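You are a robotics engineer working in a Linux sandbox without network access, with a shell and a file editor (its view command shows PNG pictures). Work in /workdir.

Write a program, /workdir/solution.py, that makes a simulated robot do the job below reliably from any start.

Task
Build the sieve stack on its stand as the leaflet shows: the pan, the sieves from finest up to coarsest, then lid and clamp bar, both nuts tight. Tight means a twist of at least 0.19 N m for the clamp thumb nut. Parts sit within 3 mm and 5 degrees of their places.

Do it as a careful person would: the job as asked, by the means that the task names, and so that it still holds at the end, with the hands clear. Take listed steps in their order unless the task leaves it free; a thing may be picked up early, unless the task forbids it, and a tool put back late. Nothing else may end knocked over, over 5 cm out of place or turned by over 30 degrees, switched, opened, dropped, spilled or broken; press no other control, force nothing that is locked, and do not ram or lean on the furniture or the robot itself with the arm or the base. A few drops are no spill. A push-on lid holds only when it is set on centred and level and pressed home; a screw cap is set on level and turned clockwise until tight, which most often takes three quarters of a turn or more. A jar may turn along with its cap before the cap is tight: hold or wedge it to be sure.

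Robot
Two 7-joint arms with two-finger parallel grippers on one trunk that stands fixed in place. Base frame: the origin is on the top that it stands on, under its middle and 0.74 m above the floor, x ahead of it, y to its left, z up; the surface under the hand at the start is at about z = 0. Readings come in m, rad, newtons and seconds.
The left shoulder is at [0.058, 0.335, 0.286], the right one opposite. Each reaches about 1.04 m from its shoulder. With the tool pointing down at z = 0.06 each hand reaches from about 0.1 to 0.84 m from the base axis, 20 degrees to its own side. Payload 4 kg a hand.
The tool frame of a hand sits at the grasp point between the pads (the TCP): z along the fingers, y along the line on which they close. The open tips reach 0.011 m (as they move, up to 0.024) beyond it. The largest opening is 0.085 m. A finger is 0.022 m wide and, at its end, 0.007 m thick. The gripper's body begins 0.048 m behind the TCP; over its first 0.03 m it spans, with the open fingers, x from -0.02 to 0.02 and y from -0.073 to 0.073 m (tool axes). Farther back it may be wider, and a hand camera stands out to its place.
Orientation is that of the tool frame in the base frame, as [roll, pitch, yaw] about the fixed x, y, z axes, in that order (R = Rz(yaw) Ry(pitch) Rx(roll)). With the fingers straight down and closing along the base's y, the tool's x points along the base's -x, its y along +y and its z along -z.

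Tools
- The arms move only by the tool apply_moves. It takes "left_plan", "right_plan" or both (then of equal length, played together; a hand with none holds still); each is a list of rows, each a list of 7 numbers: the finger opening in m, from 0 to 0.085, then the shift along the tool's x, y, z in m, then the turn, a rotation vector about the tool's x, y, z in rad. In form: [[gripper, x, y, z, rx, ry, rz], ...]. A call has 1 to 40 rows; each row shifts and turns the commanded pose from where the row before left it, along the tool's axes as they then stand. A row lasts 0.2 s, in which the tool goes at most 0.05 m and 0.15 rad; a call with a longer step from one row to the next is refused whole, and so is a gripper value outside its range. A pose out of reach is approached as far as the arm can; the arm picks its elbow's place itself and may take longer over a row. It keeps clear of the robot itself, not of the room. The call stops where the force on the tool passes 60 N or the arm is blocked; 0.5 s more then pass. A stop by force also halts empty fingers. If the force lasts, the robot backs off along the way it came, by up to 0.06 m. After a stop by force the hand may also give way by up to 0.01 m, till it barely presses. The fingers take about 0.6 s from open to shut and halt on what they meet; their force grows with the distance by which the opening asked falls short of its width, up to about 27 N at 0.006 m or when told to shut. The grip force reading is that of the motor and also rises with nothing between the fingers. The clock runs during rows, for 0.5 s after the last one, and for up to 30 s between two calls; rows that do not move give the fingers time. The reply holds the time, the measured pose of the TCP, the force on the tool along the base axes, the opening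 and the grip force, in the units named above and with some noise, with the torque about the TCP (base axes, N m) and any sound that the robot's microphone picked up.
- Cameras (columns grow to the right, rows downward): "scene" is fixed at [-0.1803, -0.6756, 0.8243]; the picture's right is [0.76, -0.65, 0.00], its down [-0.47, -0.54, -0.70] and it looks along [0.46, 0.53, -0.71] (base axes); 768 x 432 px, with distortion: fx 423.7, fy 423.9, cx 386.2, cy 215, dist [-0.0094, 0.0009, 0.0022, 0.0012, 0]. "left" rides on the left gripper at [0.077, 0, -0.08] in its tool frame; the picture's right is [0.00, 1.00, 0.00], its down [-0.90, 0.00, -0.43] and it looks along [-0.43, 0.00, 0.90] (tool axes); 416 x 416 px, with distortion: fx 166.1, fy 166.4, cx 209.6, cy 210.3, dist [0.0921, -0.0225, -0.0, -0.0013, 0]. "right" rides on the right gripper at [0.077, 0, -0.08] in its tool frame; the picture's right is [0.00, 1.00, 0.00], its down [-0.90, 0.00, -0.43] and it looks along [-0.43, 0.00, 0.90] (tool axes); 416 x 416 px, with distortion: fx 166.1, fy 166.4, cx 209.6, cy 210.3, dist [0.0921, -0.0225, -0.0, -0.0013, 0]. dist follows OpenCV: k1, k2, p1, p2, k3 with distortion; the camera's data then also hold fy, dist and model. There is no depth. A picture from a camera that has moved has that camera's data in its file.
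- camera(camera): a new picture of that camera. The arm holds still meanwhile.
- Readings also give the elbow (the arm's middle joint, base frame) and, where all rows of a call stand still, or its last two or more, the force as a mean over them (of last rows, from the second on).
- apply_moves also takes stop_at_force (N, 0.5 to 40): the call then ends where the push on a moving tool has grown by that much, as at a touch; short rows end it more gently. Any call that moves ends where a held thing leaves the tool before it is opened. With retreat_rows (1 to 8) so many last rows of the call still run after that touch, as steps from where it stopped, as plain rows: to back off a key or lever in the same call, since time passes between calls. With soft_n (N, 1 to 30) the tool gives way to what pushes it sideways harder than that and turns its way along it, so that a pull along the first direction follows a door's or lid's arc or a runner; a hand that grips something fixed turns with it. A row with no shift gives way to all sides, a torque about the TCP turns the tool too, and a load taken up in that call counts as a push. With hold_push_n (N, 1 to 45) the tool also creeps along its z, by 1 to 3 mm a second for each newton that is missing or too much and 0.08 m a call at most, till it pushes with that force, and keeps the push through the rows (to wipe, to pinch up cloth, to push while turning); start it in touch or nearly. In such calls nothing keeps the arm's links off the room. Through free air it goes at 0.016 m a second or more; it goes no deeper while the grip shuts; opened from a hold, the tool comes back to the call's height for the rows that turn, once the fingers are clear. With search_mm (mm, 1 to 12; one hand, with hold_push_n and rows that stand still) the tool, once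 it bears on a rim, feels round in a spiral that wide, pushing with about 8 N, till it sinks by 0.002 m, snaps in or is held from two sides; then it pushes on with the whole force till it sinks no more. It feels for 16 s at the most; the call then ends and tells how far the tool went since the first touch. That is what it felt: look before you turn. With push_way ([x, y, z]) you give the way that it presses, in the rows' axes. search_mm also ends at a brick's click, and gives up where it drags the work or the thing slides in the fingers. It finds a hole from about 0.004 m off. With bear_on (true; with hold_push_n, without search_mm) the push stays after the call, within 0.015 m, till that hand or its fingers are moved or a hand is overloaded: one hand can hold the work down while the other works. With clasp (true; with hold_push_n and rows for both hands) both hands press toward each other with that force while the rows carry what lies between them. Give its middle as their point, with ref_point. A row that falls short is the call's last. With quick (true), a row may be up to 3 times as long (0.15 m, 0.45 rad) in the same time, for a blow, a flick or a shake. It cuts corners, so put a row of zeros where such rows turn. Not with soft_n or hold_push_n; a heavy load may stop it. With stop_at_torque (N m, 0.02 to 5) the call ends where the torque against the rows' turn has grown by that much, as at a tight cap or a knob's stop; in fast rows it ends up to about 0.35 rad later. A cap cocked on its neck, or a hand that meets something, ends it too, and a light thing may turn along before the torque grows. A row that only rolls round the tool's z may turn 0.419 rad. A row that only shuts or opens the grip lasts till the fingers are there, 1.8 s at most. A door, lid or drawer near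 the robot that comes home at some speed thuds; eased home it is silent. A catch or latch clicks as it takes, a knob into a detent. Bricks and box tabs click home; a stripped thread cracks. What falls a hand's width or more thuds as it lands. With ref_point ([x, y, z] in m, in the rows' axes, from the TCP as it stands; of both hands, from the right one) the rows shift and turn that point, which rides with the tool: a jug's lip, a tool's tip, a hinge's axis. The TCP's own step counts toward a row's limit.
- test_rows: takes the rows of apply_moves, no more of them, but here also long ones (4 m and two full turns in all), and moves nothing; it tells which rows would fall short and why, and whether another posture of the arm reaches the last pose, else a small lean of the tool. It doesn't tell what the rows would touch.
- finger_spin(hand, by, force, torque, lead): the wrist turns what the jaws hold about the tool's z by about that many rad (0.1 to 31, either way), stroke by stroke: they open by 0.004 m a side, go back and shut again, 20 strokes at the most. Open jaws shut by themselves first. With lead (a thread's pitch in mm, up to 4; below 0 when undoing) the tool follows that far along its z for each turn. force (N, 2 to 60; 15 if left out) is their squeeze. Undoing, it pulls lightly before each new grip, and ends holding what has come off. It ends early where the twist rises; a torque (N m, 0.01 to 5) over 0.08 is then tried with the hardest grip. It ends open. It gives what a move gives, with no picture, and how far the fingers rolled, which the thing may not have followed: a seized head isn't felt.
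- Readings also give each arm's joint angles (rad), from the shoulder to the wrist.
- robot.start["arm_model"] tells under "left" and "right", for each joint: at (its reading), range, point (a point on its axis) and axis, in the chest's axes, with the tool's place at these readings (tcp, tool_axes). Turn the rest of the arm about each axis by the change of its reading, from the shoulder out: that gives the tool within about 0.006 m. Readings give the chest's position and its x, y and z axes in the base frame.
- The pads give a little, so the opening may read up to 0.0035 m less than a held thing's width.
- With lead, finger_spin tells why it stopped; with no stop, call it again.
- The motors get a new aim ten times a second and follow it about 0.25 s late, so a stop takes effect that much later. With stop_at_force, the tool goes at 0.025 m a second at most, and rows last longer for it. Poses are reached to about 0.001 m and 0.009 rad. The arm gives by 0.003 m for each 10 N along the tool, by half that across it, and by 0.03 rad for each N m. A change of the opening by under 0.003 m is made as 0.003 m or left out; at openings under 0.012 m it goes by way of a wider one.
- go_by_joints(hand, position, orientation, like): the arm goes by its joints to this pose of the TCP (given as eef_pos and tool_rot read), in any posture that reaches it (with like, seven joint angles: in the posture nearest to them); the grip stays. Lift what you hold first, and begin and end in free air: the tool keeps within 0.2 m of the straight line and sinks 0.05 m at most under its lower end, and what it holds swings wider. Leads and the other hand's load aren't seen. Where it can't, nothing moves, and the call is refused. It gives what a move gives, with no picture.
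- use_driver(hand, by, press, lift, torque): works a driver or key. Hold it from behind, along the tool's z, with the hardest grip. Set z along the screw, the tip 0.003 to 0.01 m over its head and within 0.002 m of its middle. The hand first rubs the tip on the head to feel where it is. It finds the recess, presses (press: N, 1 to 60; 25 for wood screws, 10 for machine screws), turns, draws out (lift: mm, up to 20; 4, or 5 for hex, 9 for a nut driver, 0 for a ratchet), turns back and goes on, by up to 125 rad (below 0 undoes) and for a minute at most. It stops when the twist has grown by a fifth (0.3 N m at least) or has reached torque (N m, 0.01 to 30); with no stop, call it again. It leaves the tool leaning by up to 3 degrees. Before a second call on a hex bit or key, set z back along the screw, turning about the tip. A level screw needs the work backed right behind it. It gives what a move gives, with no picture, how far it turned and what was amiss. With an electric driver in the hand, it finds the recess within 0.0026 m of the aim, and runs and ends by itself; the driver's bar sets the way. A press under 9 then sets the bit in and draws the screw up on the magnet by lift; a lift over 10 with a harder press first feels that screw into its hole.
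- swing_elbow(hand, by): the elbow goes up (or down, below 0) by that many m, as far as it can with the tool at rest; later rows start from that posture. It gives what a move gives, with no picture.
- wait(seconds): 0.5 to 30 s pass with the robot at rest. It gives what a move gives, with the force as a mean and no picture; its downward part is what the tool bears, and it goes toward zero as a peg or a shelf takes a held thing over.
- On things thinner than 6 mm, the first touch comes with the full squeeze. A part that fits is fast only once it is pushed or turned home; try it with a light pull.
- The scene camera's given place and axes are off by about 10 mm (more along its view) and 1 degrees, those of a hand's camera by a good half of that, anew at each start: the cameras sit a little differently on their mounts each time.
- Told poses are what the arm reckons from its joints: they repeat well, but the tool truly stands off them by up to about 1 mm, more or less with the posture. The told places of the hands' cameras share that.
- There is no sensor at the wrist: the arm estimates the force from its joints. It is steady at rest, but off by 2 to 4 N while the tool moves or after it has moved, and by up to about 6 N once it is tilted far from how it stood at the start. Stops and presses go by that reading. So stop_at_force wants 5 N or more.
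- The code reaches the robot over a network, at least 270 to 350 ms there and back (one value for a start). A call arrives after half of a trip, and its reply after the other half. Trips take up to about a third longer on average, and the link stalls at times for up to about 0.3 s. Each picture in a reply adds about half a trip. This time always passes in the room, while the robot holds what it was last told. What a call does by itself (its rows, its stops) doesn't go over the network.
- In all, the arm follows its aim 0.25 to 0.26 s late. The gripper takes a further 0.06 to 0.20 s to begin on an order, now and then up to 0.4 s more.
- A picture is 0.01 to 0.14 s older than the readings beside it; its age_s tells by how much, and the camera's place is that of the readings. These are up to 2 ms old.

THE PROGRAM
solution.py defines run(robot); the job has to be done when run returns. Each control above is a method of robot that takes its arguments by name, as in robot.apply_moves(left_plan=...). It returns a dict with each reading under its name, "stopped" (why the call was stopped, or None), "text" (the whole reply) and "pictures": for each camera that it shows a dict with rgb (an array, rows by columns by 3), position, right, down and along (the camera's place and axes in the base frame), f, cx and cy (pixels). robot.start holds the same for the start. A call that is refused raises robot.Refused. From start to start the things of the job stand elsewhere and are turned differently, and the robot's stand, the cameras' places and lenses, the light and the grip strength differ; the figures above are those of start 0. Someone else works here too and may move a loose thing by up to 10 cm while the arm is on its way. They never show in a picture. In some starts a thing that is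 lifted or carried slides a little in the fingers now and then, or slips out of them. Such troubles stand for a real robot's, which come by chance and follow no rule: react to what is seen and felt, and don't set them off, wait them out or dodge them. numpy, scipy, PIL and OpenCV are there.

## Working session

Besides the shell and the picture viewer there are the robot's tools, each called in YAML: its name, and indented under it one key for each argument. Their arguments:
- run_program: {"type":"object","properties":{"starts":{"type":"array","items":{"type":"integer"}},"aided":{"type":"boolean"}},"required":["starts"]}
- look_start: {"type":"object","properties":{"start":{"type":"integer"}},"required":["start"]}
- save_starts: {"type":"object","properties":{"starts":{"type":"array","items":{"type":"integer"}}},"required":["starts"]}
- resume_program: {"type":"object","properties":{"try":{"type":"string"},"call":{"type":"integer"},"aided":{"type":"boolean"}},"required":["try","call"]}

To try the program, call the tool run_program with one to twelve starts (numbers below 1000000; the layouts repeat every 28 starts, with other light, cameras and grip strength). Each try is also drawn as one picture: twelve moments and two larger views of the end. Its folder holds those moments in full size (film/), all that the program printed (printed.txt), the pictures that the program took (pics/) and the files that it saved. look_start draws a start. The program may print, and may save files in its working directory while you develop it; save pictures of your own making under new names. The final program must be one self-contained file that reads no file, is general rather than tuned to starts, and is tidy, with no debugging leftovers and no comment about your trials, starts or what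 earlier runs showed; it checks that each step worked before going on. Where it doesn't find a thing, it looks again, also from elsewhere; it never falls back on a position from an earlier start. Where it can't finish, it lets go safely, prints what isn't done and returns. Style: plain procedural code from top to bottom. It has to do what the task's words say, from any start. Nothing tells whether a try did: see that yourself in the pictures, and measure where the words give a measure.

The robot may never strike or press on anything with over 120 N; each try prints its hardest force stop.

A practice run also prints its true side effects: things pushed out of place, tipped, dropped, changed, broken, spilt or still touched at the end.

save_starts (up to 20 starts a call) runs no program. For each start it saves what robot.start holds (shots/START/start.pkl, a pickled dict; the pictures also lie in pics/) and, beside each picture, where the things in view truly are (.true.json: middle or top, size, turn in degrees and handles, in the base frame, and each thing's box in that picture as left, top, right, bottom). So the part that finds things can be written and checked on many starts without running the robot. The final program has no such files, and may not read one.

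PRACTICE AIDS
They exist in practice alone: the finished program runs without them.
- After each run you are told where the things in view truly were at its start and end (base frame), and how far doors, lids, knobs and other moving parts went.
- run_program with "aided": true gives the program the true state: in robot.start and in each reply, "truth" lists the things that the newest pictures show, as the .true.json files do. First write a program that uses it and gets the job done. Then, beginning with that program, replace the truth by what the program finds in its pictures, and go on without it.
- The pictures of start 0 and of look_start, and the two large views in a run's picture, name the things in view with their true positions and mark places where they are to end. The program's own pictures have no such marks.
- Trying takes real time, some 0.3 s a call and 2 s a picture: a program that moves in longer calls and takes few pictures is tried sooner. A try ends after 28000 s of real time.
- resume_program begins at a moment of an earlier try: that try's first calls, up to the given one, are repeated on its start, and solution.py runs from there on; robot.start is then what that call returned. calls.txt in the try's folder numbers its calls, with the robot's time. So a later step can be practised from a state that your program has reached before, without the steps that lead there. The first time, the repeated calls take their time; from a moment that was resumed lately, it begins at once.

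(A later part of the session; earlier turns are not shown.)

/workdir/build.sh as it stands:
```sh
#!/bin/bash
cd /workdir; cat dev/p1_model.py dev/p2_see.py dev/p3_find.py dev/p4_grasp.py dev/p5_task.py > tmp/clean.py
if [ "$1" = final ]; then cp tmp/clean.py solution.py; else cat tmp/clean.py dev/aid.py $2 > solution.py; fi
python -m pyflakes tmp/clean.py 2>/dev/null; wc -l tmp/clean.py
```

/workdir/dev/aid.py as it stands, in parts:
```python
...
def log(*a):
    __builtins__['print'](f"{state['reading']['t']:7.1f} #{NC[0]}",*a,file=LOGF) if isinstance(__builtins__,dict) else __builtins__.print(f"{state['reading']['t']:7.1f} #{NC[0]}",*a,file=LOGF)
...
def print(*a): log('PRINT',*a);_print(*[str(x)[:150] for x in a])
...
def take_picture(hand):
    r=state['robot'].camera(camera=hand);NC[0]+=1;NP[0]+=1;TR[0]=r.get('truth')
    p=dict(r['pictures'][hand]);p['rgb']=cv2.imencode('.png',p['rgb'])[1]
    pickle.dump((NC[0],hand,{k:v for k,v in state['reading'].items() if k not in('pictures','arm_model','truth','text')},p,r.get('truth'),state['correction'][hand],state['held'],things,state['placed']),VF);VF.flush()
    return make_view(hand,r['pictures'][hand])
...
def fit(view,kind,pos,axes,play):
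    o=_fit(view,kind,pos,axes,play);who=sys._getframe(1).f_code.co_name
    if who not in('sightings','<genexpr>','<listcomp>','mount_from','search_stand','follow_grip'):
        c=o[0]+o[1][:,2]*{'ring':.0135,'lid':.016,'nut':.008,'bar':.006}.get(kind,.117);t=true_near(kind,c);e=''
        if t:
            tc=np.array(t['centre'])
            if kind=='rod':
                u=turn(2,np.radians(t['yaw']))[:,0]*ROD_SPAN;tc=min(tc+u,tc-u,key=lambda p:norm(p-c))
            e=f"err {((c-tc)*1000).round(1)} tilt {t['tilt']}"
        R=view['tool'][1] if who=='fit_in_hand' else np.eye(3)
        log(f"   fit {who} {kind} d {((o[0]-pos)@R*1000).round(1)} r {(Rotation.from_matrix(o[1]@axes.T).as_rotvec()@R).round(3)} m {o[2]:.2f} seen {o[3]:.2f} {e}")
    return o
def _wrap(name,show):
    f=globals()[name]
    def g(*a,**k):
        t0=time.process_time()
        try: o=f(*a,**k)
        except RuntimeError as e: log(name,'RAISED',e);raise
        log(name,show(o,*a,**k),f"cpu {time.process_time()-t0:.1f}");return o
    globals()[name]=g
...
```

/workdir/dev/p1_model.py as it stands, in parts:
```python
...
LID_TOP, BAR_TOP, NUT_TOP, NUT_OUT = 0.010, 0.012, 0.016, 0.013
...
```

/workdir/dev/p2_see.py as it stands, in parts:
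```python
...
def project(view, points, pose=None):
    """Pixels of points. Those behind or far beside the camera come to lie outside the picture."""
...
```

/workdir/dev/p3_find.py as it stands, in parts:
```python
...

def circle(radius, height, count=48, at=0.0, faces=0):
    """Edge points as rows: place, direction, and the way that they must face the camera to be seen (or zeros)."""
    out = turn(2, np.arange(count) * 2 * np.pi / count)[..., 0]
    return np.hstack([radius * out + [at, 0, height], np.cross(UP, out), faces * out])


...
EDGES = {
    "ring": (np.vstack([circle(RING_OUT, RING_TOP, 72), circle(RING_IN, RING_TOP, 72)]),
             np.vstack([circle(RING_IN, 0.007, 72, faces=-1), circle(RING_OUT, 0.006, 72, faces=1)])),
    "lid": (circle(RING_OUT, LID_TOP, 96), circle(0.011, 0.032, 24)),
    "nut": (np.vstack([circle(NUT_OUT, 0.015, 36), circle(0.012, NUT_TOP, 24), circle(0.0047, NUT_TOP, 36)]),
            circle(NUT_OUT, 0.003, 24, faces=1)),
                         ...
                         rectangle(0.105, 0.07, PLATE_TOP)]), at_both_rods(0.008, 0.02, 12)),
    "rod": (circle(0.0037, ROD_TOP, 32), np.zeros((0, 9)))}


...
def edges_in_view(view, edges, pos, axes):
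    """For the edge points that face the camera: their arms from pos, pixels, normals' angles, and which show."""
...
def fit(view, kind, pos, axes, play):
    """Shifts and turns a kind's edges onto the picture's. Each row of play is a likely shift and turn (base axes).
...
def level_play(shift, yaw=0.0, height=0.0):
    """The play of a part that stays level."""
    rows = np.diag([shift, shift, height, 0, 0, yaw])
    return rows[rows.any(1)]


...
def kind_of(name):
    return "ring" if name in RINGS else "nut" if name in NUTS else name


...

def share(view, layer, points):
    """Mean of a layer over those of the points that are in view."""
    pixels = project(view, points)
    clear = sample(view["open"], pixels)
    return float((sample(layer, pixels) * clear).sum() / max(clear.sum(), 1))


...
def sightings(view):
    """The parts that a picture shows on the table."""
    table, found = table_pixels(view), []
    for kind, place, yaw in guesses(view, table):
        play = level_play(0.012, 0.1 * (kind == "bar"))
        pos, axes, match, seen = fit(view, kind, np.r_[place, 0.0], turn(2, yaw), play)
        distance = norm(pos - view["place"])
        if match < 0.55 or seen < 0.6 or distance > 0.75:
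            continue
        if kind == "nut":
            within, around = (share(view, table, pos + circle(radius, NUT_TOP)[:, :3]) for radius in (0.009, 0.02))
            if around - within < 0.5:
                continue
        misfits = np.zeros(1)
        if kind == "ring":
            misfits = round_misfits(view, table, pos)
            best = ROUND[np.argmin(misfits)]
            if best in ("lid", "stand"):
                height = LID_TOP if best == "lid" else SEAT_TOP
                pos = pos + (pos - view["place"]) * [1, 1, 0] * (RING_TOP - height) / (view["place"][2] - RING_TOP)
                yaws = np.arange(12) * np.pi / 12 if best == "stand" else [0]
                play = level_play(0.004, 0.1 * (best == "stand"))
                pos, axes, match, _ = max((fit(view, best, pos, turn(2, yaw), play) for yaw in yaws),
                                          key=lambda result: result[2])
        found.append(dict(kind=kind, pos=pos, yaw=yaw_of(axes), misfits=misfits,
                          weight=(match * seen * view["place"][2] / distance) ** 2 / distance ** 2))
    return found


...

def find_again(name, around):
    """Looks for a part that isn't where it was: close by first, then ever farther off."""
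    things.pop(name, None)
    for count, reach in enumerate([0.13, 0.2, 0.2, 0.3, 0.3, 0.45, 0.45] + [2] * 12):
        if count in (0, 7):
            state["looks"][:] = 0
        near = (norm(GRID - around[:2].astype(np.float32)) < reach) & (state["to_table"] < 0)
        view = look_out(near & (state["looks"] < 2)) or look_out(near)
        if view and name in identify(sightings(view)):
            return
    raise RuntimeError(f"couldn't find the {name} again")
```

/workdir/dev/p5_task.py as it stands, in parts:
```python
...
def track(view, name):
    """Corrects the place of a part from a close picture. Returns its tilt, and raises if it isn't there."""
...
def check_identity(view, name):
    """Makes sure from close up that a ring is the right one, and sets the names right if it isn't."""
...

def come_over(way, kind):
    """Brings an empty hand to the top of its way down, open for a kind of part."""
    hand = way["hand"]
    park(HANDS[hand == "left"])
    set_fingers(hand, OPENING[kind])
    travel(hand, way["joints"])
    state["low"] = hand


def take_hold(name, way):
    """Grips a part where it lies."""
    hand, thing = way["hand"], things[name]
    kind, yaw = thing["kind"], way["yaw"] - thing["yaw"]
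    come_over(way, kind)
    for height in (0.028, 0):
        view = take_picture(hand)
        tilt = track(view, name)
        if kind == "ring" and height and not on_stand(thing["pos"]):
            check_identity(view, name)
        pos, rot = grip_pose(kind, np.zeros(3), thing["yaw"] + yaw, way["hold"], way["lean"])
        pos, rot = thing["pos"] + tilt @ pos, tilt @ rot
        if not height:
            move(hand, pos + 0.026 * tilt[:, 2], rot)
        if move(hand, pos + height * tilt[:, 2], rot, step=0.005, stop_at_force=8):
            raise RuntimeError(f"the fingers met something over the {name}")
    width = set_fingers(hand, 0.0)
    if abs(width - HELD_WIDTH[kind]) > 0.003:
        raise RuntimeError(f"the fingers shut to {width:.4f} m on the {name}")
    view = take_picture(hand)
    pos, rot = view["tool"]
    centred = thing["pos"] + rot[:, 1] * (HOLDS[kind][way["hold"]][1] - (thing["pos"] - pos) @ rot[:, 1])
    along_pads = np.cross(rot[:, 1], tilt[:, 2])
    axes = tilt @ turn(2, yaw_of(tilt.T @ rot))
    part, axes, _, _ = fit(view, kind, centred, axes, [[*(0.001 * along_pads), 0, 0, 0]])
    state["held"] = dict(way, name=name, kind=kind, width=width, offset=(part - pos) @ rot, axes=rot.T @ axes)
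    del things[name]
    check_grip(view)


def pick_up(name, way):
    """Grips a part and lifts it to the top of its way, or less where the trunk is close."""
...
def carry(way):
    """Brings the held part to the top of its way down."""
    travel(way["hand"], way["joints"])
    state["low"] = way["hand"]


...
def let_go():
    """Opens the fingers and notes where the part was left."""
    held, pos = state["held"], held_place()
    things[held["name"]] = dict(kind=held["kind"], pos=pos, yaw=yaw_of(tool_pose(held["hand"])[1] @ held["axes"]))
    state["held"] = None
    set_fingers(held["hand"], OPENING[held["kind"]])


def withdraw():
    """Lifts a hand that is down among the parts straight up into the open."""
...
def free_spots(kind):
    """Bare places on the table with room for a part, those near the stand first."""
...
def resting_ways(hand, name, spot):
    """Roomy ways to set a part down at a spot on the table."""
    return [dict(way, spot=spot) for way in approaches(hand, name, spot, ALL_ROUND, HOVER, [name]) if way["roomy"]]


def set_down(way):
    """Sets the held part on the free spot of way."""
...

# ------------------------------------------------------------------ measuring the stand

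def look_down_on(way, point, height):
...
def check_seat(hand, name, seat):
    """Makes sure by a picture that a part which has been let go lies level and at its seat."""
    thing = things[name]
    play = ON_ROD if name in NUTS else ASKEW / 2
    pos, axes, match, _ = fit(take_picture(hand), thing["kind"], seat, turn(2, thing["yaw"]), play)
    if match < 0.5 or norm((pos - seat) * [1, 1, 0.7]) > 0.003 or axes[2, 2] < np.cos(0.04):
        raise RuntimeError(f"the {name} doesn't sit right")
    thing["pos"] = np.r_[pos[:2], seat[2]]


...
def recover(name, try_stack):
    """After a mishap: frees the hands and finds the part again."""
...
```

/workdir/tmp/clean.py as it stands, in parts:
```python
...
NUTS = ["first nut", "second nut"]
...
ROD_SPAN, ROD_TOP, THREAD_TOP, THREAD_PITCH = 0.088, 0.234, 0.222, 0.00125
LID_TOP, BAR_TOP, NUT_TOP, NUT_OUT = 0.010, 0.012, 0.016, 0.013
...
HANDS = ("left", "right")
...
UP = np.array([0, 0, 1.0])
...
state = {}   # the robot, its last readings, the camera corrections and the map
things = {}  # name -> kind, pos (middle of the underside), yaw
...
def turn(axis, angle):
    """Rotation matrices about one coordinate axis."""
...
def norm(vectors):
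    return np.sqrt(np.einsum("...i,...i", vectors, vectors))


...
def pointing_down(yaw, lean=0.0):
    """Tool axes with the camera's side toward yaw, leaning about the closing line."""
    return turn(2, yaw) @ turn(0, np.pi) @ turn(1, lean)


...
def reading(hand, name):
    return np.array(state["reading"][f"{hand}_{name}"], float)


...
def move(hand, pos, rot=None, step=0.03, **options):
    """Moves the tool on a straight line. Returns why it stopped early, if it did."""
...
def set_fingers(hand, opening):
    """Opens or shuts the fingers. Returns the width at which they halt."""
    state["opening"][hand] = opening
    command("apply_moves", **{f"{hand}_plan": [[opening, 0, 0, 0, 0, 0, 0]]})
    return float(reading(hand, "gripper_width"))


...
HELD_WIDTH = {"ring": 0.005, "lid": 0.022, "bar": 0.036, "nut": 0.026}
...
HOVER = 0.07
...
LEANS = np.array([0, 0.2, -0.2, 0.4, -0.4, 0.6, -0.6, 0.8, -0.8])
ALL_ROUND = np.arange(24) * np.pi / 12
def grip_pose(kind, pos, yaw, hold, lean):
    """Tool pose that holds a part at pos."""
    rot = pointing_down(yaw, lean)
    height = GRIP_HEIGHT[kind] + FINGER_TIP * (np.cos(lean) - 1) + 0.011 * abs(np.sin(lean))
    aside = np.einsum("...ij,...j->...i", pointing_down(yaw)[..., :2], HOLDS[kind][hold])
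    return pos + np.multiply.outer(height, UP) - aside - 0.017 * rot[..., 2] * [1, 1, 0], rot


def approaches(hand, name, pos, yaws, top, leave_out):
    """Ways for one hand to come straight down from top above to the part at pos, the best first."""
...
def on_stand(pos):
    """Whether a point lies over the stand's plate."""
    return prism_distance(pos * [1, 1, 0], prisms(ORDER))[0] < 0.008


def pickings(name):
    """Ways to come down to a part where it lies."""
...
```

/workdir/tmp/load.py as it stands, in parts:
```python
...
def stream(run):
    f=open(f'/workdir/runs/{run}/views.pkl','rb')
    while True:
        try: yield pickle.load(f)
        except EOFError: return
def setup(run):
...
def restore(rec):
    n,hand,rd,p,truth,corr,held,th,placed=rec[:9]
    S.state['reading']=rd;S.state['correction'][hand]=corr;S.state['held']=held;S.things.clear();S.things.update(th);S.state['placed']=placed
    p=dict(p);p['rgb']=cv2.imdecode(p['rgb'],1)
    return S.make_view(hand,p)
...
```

```bash
cd /workdir; cp -r dev dev_bak5; sed -n 620,632p runs/018_start31/calls.txt | cut -c1-200
python - <<'E'
import re
p='dev/p3_find.py';s=open(p).read()
s=s.replace('''def circle(radius, height, count=48, at=0.0, faces=0):
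    """Edge points as rows: place, direction, and the way that they must face the camera to be seen (or zeros)."""
    out = turn(2, np.arange(count) * 2 * np.pi / count)[..., 0]
    return np.hstack([radius * out + [at, 0, height], np.cross(UP, out), faces * out])
''','''def circle(radius, height, count=48, at=0.0, faces=0, up=0):
    """Edge points as rows: place, direction, and the way that they must face the camera to be seen (or zeros)."""
    out = turn(2, np.arange(count) * 2 * np.pi / count)[..., 0]
    return np.hstack([radius * out + [at, 0, height], np.cross(UP, out), faces * out + up * UP])
''')
s=s.replace('''    "rod": (circle(0.0037, ROD_TOP, 32), np.zeros((0, 9)))}
''','''    "rod": (circle(0.0037, ROD_TOP, 32), np.zeros((0, 9))),
    "fallen nut": (np.vstack([circle(NUT_OUT, 0.0045 * end, 36, faces=outer, up=end * (1 - outer))
                              for end in (1, -1) for outer in (0, 1)]
                             + [circle(0.0045, 0.0055, 24, up=1), circle(0.0043, -0.0105, 24, up=-1),
                                circle(0.007, -0.0105, 24, up=-1)]), np.zeros((0, 9)))}
# How a nut can come to rest: its tilt, and the height of the middle of its wheel, about which "fallen nut" lies.
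NUT_RESTS = {0.0: 0.0105, 0.87: 0.0125, np.pi / 2: 0.013, np.pi: 0.0055}
''')
s=s.replace('''def share(view, layer, points):''','''def fallen_fits(view, place):
    """Fits of a nut near place in all the ways that it can lie, each with its tilt and play."""
    fits = []
    for tilt, height in NUT_RESTS.items():
        aslant = 0 < tilt < np.pi
        play = level_play(0.005, 0.3 * aslant)
        for heading in ALL_ROUND[::3] if aslant else [0]:
            axes = turn(2, heading) @ turn(1, tilt)
            fits.append((*fit(view, "fallen nut", np.r_[place[:2], height], axes, play), tilt, play))
    return fits


def share(view, layer, points):''')
open(p,'w').write(s)

p='dev/p5_task.py';s=open(p).read()
s=s.replace('''# ------------------------------------------------------------------ measuring the stand
''','''# ------------------------------------------------------------------ righting a fallen nut

def how_it_lies(name):
    """Looks at a nut on the table from two sides. Returns its tilt, its wheel's middle and where its top points."""
    nut, ways, views = things[name], pickings(name), []
    if not ways:
        raise RuntimeError(f"no way to reach the {name}")
    sights = np.array([pointing_down(way["yaw"], way["lean"]) @ [-0.6, 0, 1] for way in ways])
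    for way in (ways[0], ways[np.argmax(norm(sights - sights[0]) - [0.25 * way["cost"] for way in ways])]):
        come_over(way, "nut")
        move(way["hand"], *grip_pose("nut", nut["pos"] + 0.04 * UP, way["yaw"], 0, way["lean"]), stop_at_force=8)
        views.append(take_picture(way["hand"]))
        withdraw()
    lies = []
    for view, other in (views, views[::-1]):
        for pos, axes, match, _, tilt, play in fallen_fits(view, nut["pos"]):
            other_pos, other_axes, other_match, _ = fit(other, "fallen nut", pos, axes, 0.4 * play)
            doubt = norm(other_pos - pos) / 0.015 + norm(other_axes[:, 2] - axes[:, 2]) / 2
            lies.append((match + other_match - doubt, tilt, (pos + other_pos) / 2, axes[:, 2] + other_axes[:, 2]))
    score, tilt, middle, top = max(lies, key=lambda lie: lie[0])
    if score < 0.9:
        raise RuntimeError(f"the {name} isn't where it was seen")
    nut["pos"] = middle * [1, 1, 0]
    return tilt, middle, np.arctan2(top[1], top[0])


def rolling_place(hand, name, lean):
    """A way down with a given lean, to a spot and at a yaw that leave room for any other lean; None without one."""
    for spot in free_spots("ring")[:180:3]:
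        ways = resting_ways(hand, name, spot)
        for way in ways:
            if way["lean"] == lean and {one["lean"] for one in ways if one["yaw"] == way["yaw"]} == set(LEANS):
                return way
    return None


def plan_roll(name, tilt, heading):
    """A pick and a put whose leans differ so that a nut rolls toward upright, or else just comes into the open."""
    yaws = ALL_ROUND if tilt == np.pi else heading + np.array([0, np.pi])
    picks = sorted((way for hand in HANDS for way in approaches(hand, name, things[name]["pos"], yaws, HOVER, [name])),
                   key=lambda way: way["cost"] - 9 * way["roomy"])
    half = 0.4 if tilt < 1 else 0.8
    rolls = [(pick, -pick["lean"]) for pick in picks if abs(pick["lean"]) == half
             and pick["lean"] * (1 if tilt == np.pi else -np.cos(pick["yaw"] - heading)) > 0]
    for pick, lean in rolls[:2] + [(pick, pick["lean"]) for pick in picks[:2]]:
        if put := rolling_place(pick["hand"], name, lean):
            return pick, put
    raise RuntimeError(f"no way to take the fallen {name}")


def set_upright(name):
    """Sees to it that a nut on the table stands on its collar, rolling it by a quarter turn at a time."""
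    for _ in range(6):
        tilt, middle, heading = how_it_lies(name)
        if tilt == 0:
            return
        pick, put = plan_roll(name, tilt, heading)
        pos, rot = grip_pose("nut", things[name]["pos"] - 0.002 * UP, pick["yaw"], 0, pick["lean"])
        come_over(pick, "nut")
        take_picture(pick["hand"])
        move(pick["hand"], pos + 0.03 * UP, rot)
        width = close_on(name, pick["hand"], pos, rot)
        axes = pointing_down(0, put["lean"]).T
        state["held"] = dict(put, name=name, kind="nut", width=width, axes=axes,
                             offset=(middle - pos) @ rot - 0.012 * axes[:, 2])
        del things[name]
        withdraw()
        set_down(put)
    raise RuntimeError(f"the {name} doesn't come upright")


# ------------------------------------------------------------------ measuring the stand
''')
s=s.replace('''    come_over(way, kind)
    for height in (0.028, 0):
        view = take_picture(hand)
        tilt = track(view, name)
        if kind == "ring" and height and not on_stand(thing["pos"]):
            check_identity(view, name)
        pos, rot = grip_pose(kind, np.zeros(3), thing["yaw"] + yaw, way["hold"], way["lean"])
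        pos, rot = thing["pos"] + tilt @ pos, tilt @ rot
        if not height:
            move(hand, pos + 0.026 * tilt[:, 2], rot)
        if move(hand, pos + height * tilt[:, 2], rot, step=0.005, stop_at_force=8):
            raise RuntimeError(f"the fingers met something over the {name}")
    width = set_fingers(hand, 0.0)
    if abs(width - HELD_WIDTH[kind]) > 0.003:
        raise RuntimeError(f"the fingers shut to {width:.4f} m on the {name}")
''','''    come_over(way, kind)
    for height in (0.028, 0):
        view = take_picture(hand)
        tilt = track(view, name)
        if kind == "ring" and height and not on_stand(thing["pos"]):
            check_identity(view, name)
        pos, rot = grip_pose(kind, np.zeros(3), thing["yaw"] + yaw, way["hold"], way["lean"])
        pos, rot = thing["pos"] + tilt @ pos, tilt @ rot
        if not height:
            move(hand, pos + 0.026 * tilt[:, 2], rot)
        reach_down(name, hand, pos + height * tilt[:, 2], rot)
    width = shut_on(name, hand)
''')
s=s.replace('''        width = close_on(name, pick["hand"], pos, rot)
''','''        reach_down(name, pick["hand"], pos, rot)
        width = shut_on(name, pick["hand"])
''')
s=s.replace('''def take_hold(name, way):''','''def reach_down(name, hand, pos, rot):
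    if move(hand, pos, rot, step=0.005, stop_at_force=8):
        raise RuntimeError(f"the fingers met something over the {name}")


def shut_on(name, hand):
    """Shuts the fingers on a part. Returns their width, and raises if that isn't the part's."""
    width = set_fingers(hand, 0.0)
    if abs(width - HELD_WIDTH[kind_of(name)]) > 0.003:
        raise RuntimeError(f"the fingers shut to {width:.4f} m on the {name}")
    return width


def take_hold(name, way):''')
s=s.replace('''        move(way["hand"], *grip_pose("nut", nut["pos"] + 0.04 * UP, way["yaw"], 0, way["lean"]), stop_at_force=8)
''','''        reach_down(name, way["hand"], *grip_pose("nut", nut["pos"] + 0.04 * UP, way["yaw"], 0, way["lean"]))
''')
s=s.replace('''        find_again(name, around)


def stack_up''','''        find_again(name, around)
        if name in NUTS:
            set_upright(name)


def stack_up''')
s=s.replace("axes[2, 2] < np.cos(0.04):","axes[2, 2] < np.cos(0.06 if name == \"lid\" else 0.04):")
open(p,'w').write(s)
E
cat >> dev/aid.py <<'E'
_wrap('how_it_lies',lambda o,n:f"{n} {o} true {[(t['centre'],t['tilt']) for t in TR[0] or [] if 'nut' in t['name']]}");_wrap('plan_roll',lambda o,*a:[(w['hand'],round(w['yaw'],2),w['lean'],w.get('spot'),w['roomy']) for w in o]);_wrap('set_upright',lambda *a:'')
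E
sed -i "s/'mount_from','search_stand','follow_grip')/'mount_from','search_stand','follow_grip','fallen_fits','how_it_lies')/" dev/aid.py
cat > dev/res1.py <<'E'

# ---- resume helper
RUN,CALL='018_start31',623
def get_bearings():
    s,th=pickle.load(open(f'/workdir/runs/{RUN}/map.pkl','rb'))
    state.update({k:(v.astype(np.float32) if k.startswith('to_') else v) for k,v in s.items()})
    f=open(f'/workdir/runs/{RUN}/views.pkl','rb')
    while True:
        rec=pickle.load(f)
        if rec[0]==CALL: break
    things.clear();things.update(rec[7]);state['placed']=rec[8];state['pictured']={}
    state['opening']={h:float(reading(h,'gripper_width')) for h in HANDS}
    pickle.dump(({k:(v.astype(np.float16) if k.startswith('to_') else v) for k,v in state.items() if k not in('robot','reading','looks')},things),open('map.pkl','wb'))
    recover('second nut',False)
def clamp(): pass
E
./build.sh dev dev/res1.py; awk 'length>120' tmp/clean.py
```

```text
620 1070.2 s apply_moves
621 1072.3 s apply_moves
622 1073.7 s apply_moves
623 1074.1 s camera
624 1076.0 s apply_moves
625 1077.5 s apply_moves
626 1078.5 s apply_moves
627 1082.9 s go_by_joints
628 1087.3 s go_by_joints
629 1087.7 s camera
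630 1089.5 s apply_moves
631 1092.1 s go_by_joints
632 1092.5 s camera
1687 tmp/clean.py
```

resume_program:
  try: "018_start31"
  call: 626
  aided: true

```text
start 31: the program ran to its end; ended at 1191 s after 47 calls; force stops 0; side effects: none; picture: runs/019_start31/film.png
truly, at the start (base frame, m): sieve stand middle [0.396, -0.018, 0.117], turned -93.0 degrees; receiver pan middle [0.422, -0.479, 0.014], turned 162.0 degrees; small test sieve middle [0.189, 0.154, 0.014], turned -121.0 degrees; small test sieve middle [0.381, -0.33, 0.014], turned -84.0 degrees; small test sieve middle [0.174, 0.496, 0.014], turned -66.0 degrees; small test sieve middle [0.153, -0.147, 0.014], turned 93.0 degrees; small test sieve middle [0.351, 0.31, 0.014], turned -93.0 degrees; small test sieve middle [0.185, -0.354, 0.014], turned -2.0 degrees; small test sieve middle [0.365, 0.173, 0.014], turned -89.0 degrees; small test sieve middle [0.39, -0.198, 0.014], turned -90.0 degrees; sieve lid middle [0.355, 0.474, 0.016], turned 80.0 degrees; clamp bar middle [0.269, -0.044, 0.006], turned -98.0 degrees; clamp thumb nut middle [0.169, 0.311, 0.008], turned -66.0 degrees; clamp thumb nut middle [0.113, -0.032, 0.008], turned -135.0 degrees; leaflet middle [0.659, -0.277, 0.133], turned -85.0 degrees
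truly, at the end (base frame, m): sieve stand middle [0.396, -0.018, 0.117], turned -93.0 degrees; receiver pan middle [0.396, -0.018, 0.027], turned -105.0 degrees; small test sieve middle [0.397, -0.017, 0.047], turned -114.0 degrees; small test sieve middle [0.396, -0.018, 0.067], turned -69.0 degrees; small test sieve middle [0.396, -0.017, 0.087], turned -88.0 degrees; small test sieve middle [0.397, -0.017, 0.107], turned 38.0 degrees; small test sieve middle [0.396, -0.018, 0.127], turned -92.0 degrees; small test sieve middle [0.396, -0.017, 0.147], turned -55.0 degrees; small test sieve middle [0.396, -0.018, 0.167], turned -99.0 degrees; small test sieve middle [0.396, -0.018, 0.187], turned -41.0 degrees; sieve lid middle [0.396, -0.018, 0.21], turned 65.0 degrees; clamp bar middle [0.396, -0.018, 0.209], turned -93.0 degrees; clamp thumb nut middle [0.419, 0.243, 0.013], turned 61.0 degrees
Stopped: the second nut isn't where it was seen. Not done: second nut, tightening the nuts.
```

```bash
cd /workdir; cut -c1-330 runs/019_start31/log.txt; cd tmp; python - <<'E'
from load import *
run='019_start31';setup(run);ims=[]
for rec in stream(run):
    v=restore(rec);im=v['rgb'][...,::-1].astype(np.uint8).copy();cv2.putText(im,str(rec[0]),(5,20),0,.6,(0,0,255),2);ims.append(im)
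while len(ims)%4: ims.append(ims[0]*0)
cv2.imwrite('o.png',np.vstack([np.hstack(ims[i:i+4]) for i in range(0,len(ims),4)]))
E
```

```text
 1081.5 #2 find_again second nut [0.2201 0.401  0.    ] cpu 0.6
 1114.2 #15 how_it_lies second nut (3.141592653589793, array([0.2187, 0.3996, 0.0055]), np.float64(0.0)) true [] cpu 1.0
 1114.2 #15 plan_roll [('right', np.float64(2.36), np.float64(0.8), None, np.True_), ('right', np.float64(2.62), np.float64(-0.8), array([0.42, 0.24, 0.  ]), np.True_)] cpu 1.8
 1149.1 #29 SLID second nut [-6.2  0.  -6. ] [-0.001  0.003  0.001] m 0.16 0.65 err [ 2.7 -1.8  4.8] tilt 88
 1152.8 #30 lower False at [0.4195 0.2404 0.0305] - aim [-0.5  0.4  0.5] F [-2.4 -0.6  1. ] cpu 0.0
 1155.8 #31    touch
 1155.8 #31 lower True at [0.42   0.2401 0.0099] - aim [ 0.   0.1 17.9] F [-1.6 -0.5 -0.1] cpu 0.0
 1181.9 #45 how_it_lies RAISED the second nut isn't where it was seen
 1181.9 #45 set_upright RAISED the second nut isn't where it was seen
 1181.9 #45 PRINT Stopped: the second nut isn't where it was seen. Not done: second nut, tightening the nuts.Traceback (most recent call last):
  File "<stdin>", line 2, in <module>
  File "/workdir/tmp/load.py", line 14, in setup
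    for h in S.HANDS: S.table_pixels(S.make_view(h,st['pictures'][h]))
                                                   ~~~~~~~~~~~~~~^^^
KeyError: 'left'
```

View /workdir/tmp/o.png

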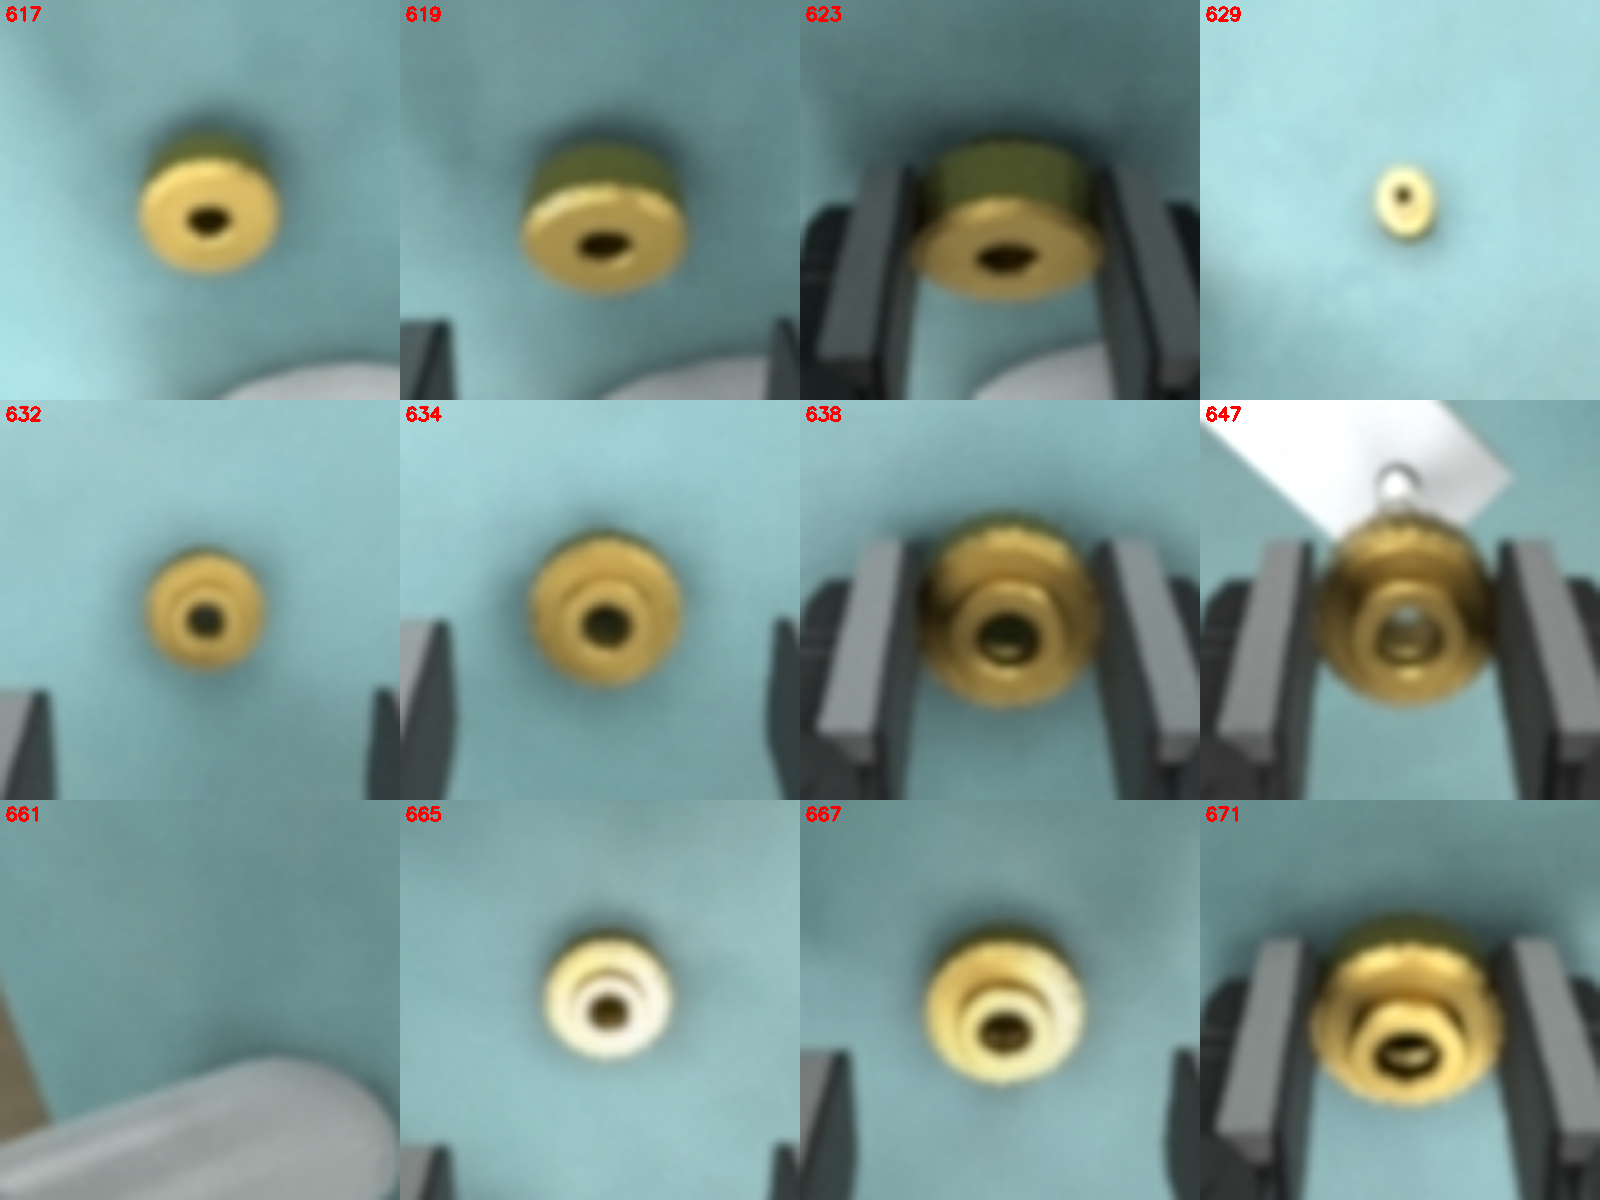

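```bash
cd /workdir/tmp; sed -i "s/for h in S.HANDS: S.table_pixels(S.make_view(h,st\['pictures'\]\[h\]))/for h in S.HANDS:\n        if h in st['pictures']: S.table_pixels(S.make_view(h,st['pictures'][h]))/" load.py; cat > d2.py <<'E'
from load import *
run=sys.argv[1];setup(run);ims=[];lo,hi=(int(a) for a in (sys.argv[2:4] or (0,9999)))
for rec in stream(run):
    if not lo<=rec[0]<=hi: continue
    v=restore(rec);im=v['rgb'][...,::-1].astype(np.uint8).copy();cv2.putText(im,str(rec[0]),(5,20),0,.6,(0,0,255),2);ims.append(im)
while len(ims)%4: ims.append(ims[0]*0)
cv2.imwrite('o.png',np.vstack([np.hstack(ims[i:i+4]) for i in range(0,len(ims),4)]))
E
python d2.py 019_start31
```

```text
(no output)
```

View /workdir/tmp/o.png

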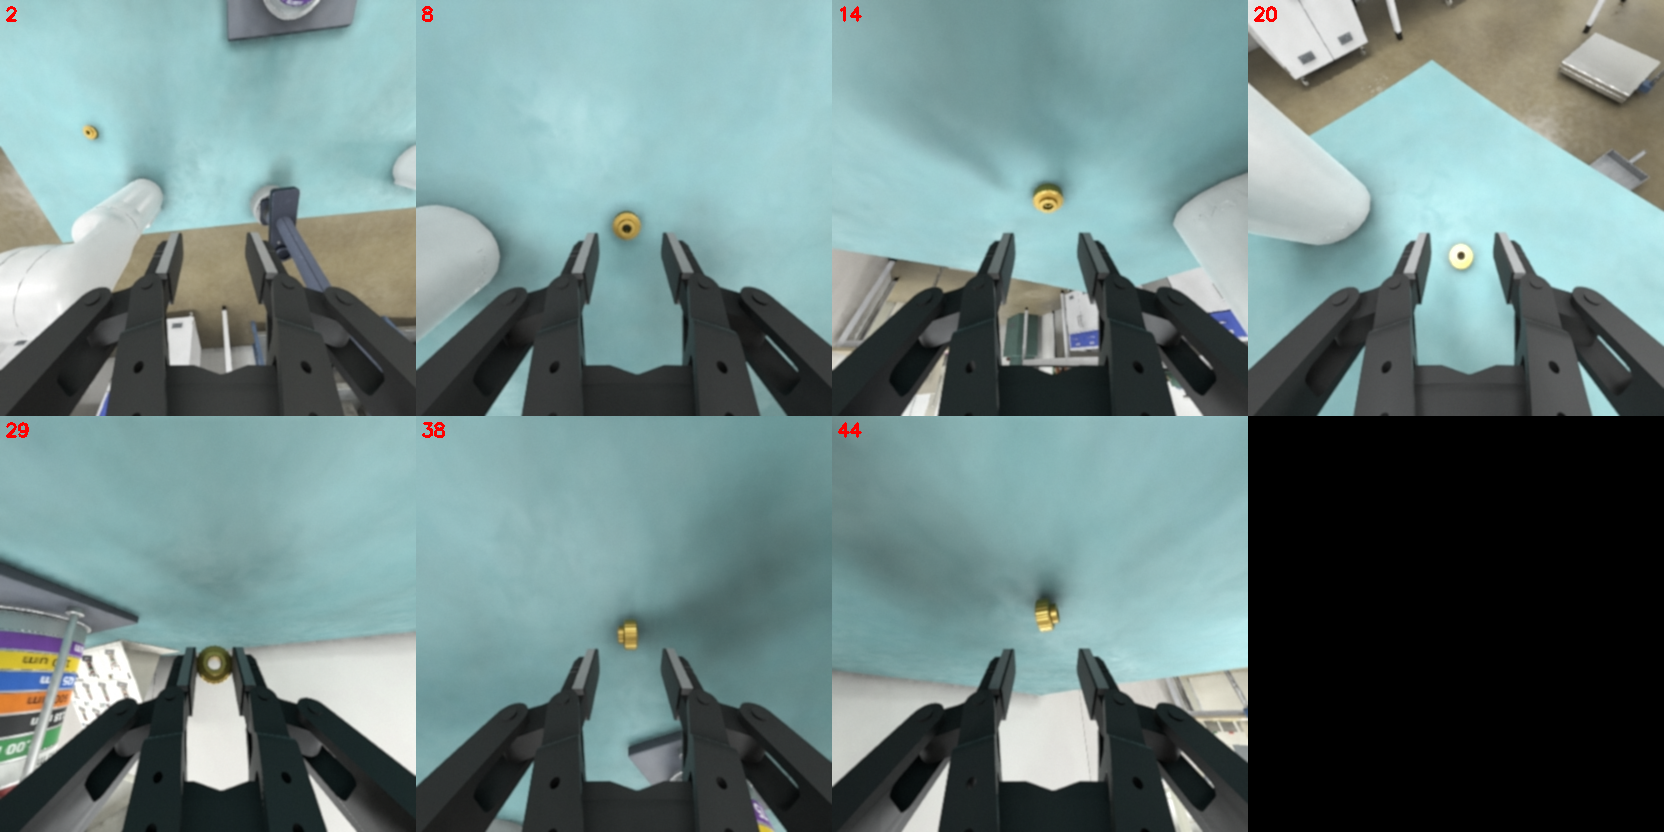

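```bash
cd /workdir/tmp; cat > d3.py <<'E'
from load import *
run=sys.argv[1];setup(run);calls=[int(a) for a in sys.argv[2:]];views=[]
for rec in stream(run):
    if rec[0] in calls: views.append(restore(rec));nut=S.things['second nut']
lies=[]
for view, other in (views, views[::-1]):
    for pos, axes, match, _, tilt, play in S.fallen_fits(view, nut["pos"]):
        other_pos, other_axes, other_match, _ = S.fit(other, "fallen nut", pos, axes, 0.4 * play)
        doubt = S.norm(other_pos - pos) / 0.015 + S.norm(other_axes[:, 2] - axes[:, 2]) / 2
        lies.append((match + other_match - doubt, tilt, match,other_match,pos,other_pos,axes,other_axes,view,other))
lies.sort(key=lambda l:-l[0])
for l in lies[:8]: print(np.round(l[:4],2),l[4],l[5],l[6][:,2],l[7][:,2])
ims=[]
for l in [lies[0]]+[next(x for x in lies if x[1]==t) for t in S.NUT_RESTS][2:3]:
  for v,p,a in ((l[8],l[4],l[6]),(l[9],l[5],l[7])):
    _,px,_,seen=S.edges_in_view(v,S.EDGES['fallen nut'][0],p,a);x,y=S.project(v,p[None])[0].astype(int)
    im=cv2.resize(v['rgb'][y-24:y+24,x-24:x+24,::-1].astype(np.uint8),None,fx=10,fy=10,interpolation=cv2.INTER_CUBIC)
    for u in (px-[x-24,y-24]+.5)*10: cv2.circle(im,tuple(u.astype(int).tolist()),2,(0,0,255),-1)
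    ims.append(im)
cv2.imwrite('o.png',np.hstack(ims))
E
python d3.py 019_start31 8 14; python d3.py 019_start31 38 44
```

```text
[1.73 3.14 0.86 0.89] [0.2187 0.3995 0.0055] [0.2187 0.3997 0.0055] [ 0.  0. -1.] [ 0.  0. -1.]
[1.73 3.14 0.89 0.86] [0.2187 0.3997 0.0055] [0.2187 0.3995 0.0055] [ 0.  0. -1.] [ 0.  0. -1.]
[1.33 0.   0.75 0.91] [0.2207 0.3961 0.0105] [0.2186 0.4004 0.0105] [0. 0. 1.] [0. 0. 1.]
[1.33 0.   0.91 0.75] [0.2186 0.4005 0.0105] [0.2207 0.3961 0.0105] [0. 0. 1.] [0. 0. 1.]
[0.88 0.87 0.44 0.67] [0.2195 0.3991 0.0125] [0.2199 0.3964 0.0125] [-0.3586  0.675   0.6448] [-0.2593  0.719   0.6448]
[0.81 0.87 0.62 0.45] [0.2214 0.397  0.0125] [0.2193 0.399  0.0125] [-0.501   0.5773  0.6448] [-0.3913  0.6565  0.6448]
[0.8  0.87 0.43 0.54] [0.2159 0.4032 0.0125] [0.2175 0.4012 0.0125] [ 0.4443 -0.6219  0.6448] [ 0.4472 -0.6198  0.6448]
[0.68 1.57 0.48 0.27] [0.2182 0.4    0.013 ] [0.2176 0.4008 0.013 ] [-0.5125  0.8587  0.    ] [-0.5242  0.8516  0.    ]
[0.85 1.57 0.5  0.45] [0.4229 0.2437 0.013 ] [0.422  0.2427 0.013 ] [ 0.8663 -0.4996  0.    ] [ 0.8709 -0.4914  0.    ]
[0.85 1.57 0.45 0.5 ] [0.422  0.2426 0.013 ] [0.4229 0.2437 0.013 ] [ 0.8709 -0.4915  0.    ] [ 0.8699 -0.4932  0.    ]
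[0.58 0.   0.28 0.47] [0.426  0.2462 0.0105] [0.424  0.2448 0.0105] [0. 0. 1.] [0. 0. 1.]
[0.58 1.57 0.31 0.4 ] [0.4237 0.2417 0.013 ] [0.4223 0.241  0.013 ] [0.5179 0.8555 0.    ] [0.4738 0.8806 0.    ]
[0.57 0.   0.47 0.28] [0.4237 0.2448 0.0105] [0.426  0.2461 0.0105] [0. 0. 1.] [0. 0. 1.]
[0.57 1.57 0.39 0.31] [0.4222 0.241  0.013 ] [0.4237 0.2417 0.013 ] [0.478  0.8784 0.    ] [0.5142 0.8577 0.    ]
[0.48 0.87 0.36 0.25] [0.4178 0.2343 0.0125] [0.419  0.234  0.0125] [-0.3803 -0.663   0.6448] [-0.4721 -0.6011  0.6448]
[0.47 1.57 0.3  0.34] [0.4222 0.2402 0.013 ] [0.4238 0.242  0.013 ] [-0.5043 -0.8635  0.    ] [-0.5129 -0.8584  0.    ]
```

View /workdir/tmp/o.png

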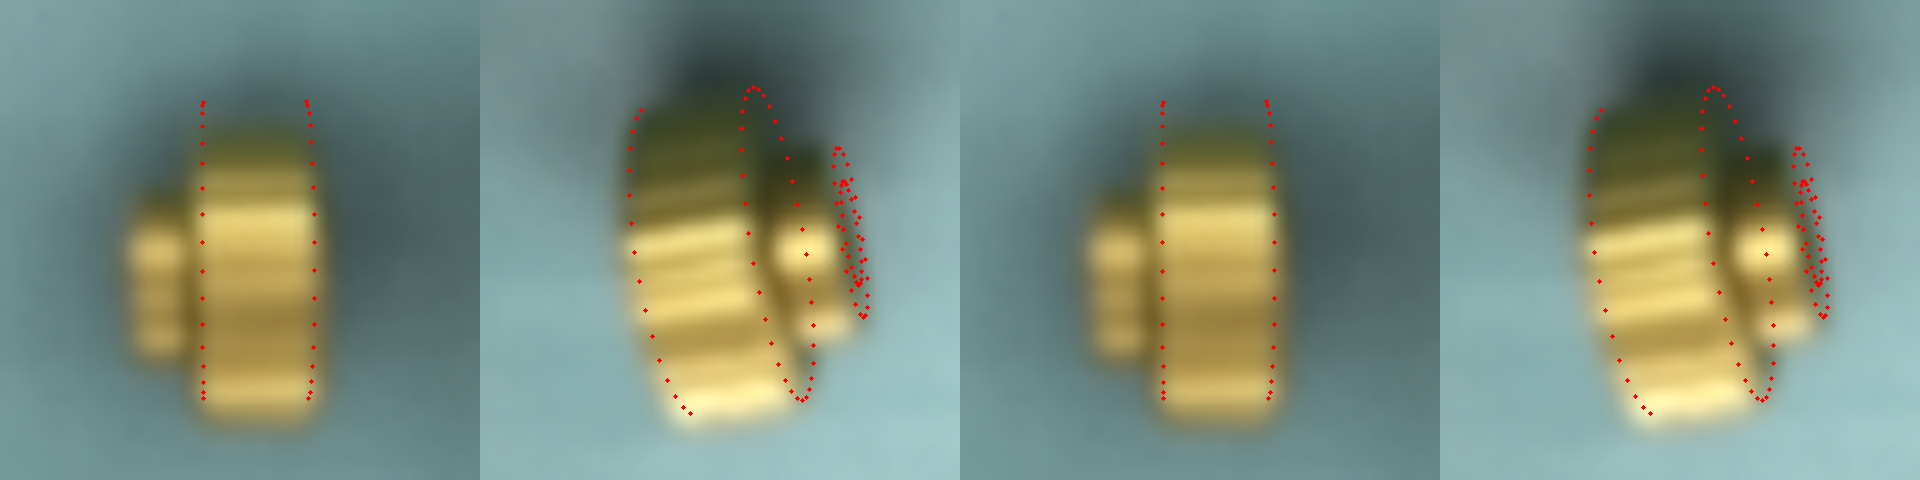

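```bash
cd /workdir; python - <<'E'
p='dev/p3_find.py';s=open(p).read()
s=s.replace("circle(0.007, -0.0105, 24, up=-1)]","circle(0.007, -0.0105, 24, faces=0.5, up=-1)]")
s=s.replace('''        distance = norm(pos - view["place"])
        if match < 0.55 or seen < 0.6 or distance > 0.75:
            continue
        if kind == "nut":
            within, around = (share(view, table, pos + circle(radius, NUT_TOP)[:, :3]) for radius in (0.009, 0.02))
''','''        fallen = kind == "nut" and match < 0.55 and "bar" in state["placed"]
        if fallen:
            middle, _, match, seen, _, _ = max(fallen_fits(view, place), key=lambda result: result[2])
            pos = middle * [1, 1, 0]
        distance = norm(pos - view["place"])
        if match < (0.4 if fallen else 0.55) or seen < 0.6 or distance > 0.75:
            continue
        if kind == "nut":
            within, around = (share(view, table, pos + circle(radius, NUT_TOP)[:, :3]) for radius in (0.009, 0.02))
''')
open(p,'w').write(s)
p='dev/p5_task.py';s=open(p).read()
s=s.replace("    if score < 0.9:","    if score < 0.6:")
open(p,'w').write(s)
E
python - <<'E'
s=open('/workdir/dev/res1.py').read()
s=s.replace("""    recover('second nut',False)
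""","""    name='second nut'
    def rec_():
        for k in range(4):
            try: return recover(name,False)
            except RuntimeError as e: log('TROUBLE',e)
    rec_()
    for trial,(l1,l2,h) in enumerate([(0.4,-0.4,0.004),(0.8,-0.8,0.01),(-0.8,0.8,0.01),(0.6,-0.6,0.03),(-0.4,0.4,0.03),(0,0,0.06)]):
        try:
            pick=next(w for w in pickings(name) if w['lean']==l1)
            put=rolling_place(pick['hand'],name,l2)
            pick_up(name,pick);carry(put)
            move(put['hand'],*grip_pose('nut',put['spot']+h*UP,put['yaw'],0,l2))
            let_go();withdraw();log('DROPPED',l1,l2,h)
        except (RuntimeError,StopIteration) as e: log('TEST TROUBLE',e)
        rec_()
""")
open('/workdir/dev/res2.py','w').write(s)
E
./build.sh dev dev/res2.py; cd tmp; python d3.py 019_start31 8 14 | head -4; python d3.py 019_start31 38 44 | head -4
```

```text
1691 tmp/clean.py
[1.73 3.14 0.86 0.89] [0.2187 0.3995 0.0055] [0.2187 0.3997 0.0055] [ 0.  0. -1.] [ 0.  0. -1.]
[1.73 3.14 0.89 0.86] [0.2187 0.3997 0.0055] [0.2187 0.3995 0.0055] [ 0.  0. -1.] [ 0.  0. -1.]
[1.33 0.   0.75 0.91] [0.2207 0.3961 0.0105] [0.2186 0.4004 0.0105] [0. 0. 1.] [0. 0. 1.]
[1.33 0.   0.91 0.75] [0.2186 0.4005 0.0105] [0.2207 0.3961 0.0105] [0. 0. 1.] [0. 0. 1.]
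[0.85 1.57 0.54 0.46] [0.4227 0.2433 0.013 ] [0.4224 0.2418 0.013 ] [ 0.8722 -0.4891  0.    ] [ 0.8251 -0.565   0.    ]
[0.71 1.57 0.45 0.54] [0.4202 0.2386 0.013 ] [0.4216 0.2415 0.013 ] [ 0.7886 -0.6149  0.    ] [ 0.8675 -0.4974  0.    ]
[0.66 1.57 0.36 0.45] [0.4096 0.249  0.013 ] [0.4089 0.2497 0.013 ] [-0.7738  0.6334  0.    ] [-0.8638  0.5038  0.    ]
[0.6  1.57 0.54 0.45] [0.4227 0.2433 0.013 ] [0.4205 0.239  0.013 ] [ 0.8695 -0.4939  0.    ] [ 0.7978 -0.6029  0.    ]
```

resume_program:
  try: "018_start31"
  call: 626
  aided: true

```text
start 31: the program ran to its end; ended at 2935 s after 779 calls; force stops 0; side effects: none; picture: runs/020_start31/film.png
truly, at the start (base frame, m): sieve stand middle [0.396, -0.018, 0.117], turned -93.0 degrees; receiver pan middle [0.422, -0.479, 0.014], turned 162.0 degrees; small test sieve middle [0.189, 0.154, 0.014], turned -121.0 degrees; small test sieve middle [0.381, -0.33, 0.014], turned -84.0 degrees; small test sieve middle [0.174, 0.496, 0.014], turned -66.0 degrees; small test sieve middle [0.153, -0.147, 0.014], turned 93.0 degrees; small test sieve middle [0.351, 0.31, 0.014], turned -93.0 degrees; small test sieve middle [0.185, -0.354, 0.014], turned -2.0 degrees; small test sieve middle [0.365, 0.173, 0.014], turned -89.0 degrees; small test sieve middle [0.39, -0.198, 0.014], turned -90.0 degrees; sieve lid middle [0.355, 0.474, 0.016], turned 80.0 degrees; clamp bar middle [0.269, -0.044, 0.006], turned -98.0 degrees; clamp thumb nut middle [0.169, 0.311, 0.008], turned -66.0 degrees; clamp thumb nut middle [0.113, -0.032, 0.008], turned -135.0 degrees; leaflet middle [0.659, -0.277, 0.133], turned -85.0 degrees
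truly, at the end (base frame, m): sieve stand middle [0.395, -0.018, 0.117], turned -93.0 degrees; receiver pan middle [0.396, -0.018, 0.027], turned -105.0 degrees; small test sieve middle [0.396, -0.017, 0.047], turned -114.0 degrees; small test sieve middle [0.396, -0.018, 0.067], turned -68.0 degrees; small test sieve middle [0.396, -0.017, 0.087], turned -88.0 degrees; small test sieve middle [0.396, -0.017, 0.107], turned 38.0 degrees; small test sieve middle [0.395, -0.018, 0.127], turned -92.0 degrees; small test sieve middle [0.395, -0.017, 0.147], turned -55.0 degrees; small test sieve middle [0.396, -0.018, 0.167], turned -98.0 degrees; small test sieve middle [0.396, -0.018, 0.187], turned -41.0 degrees; sieve lid middle [0.396, -0.018, 0.21], turned 65.0 degrees; clamp bar middle [0.396, -0.018, 0.209], turned -93.0 degrees; clamp thumb nut middle [0.481, 0.096, 0.013], turned 60.0 degrees
the second nut isn't where it was seen; trying again
no way to take the fallen second nut; trying again
no way to take the fallen second nut; trying again
no way to take the fallen second nut; trying again
no way to take the fallen second nut; trying again
no way to take the fallen second nut; trying again
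no way to take the fallen second nut; trying again
no way to take the fallen second nut; trying again
the second nut isn't where it was seen; trying again
Stopped: no way to take the fallen second nut. Not done: second nut, tightening the nuts.
```

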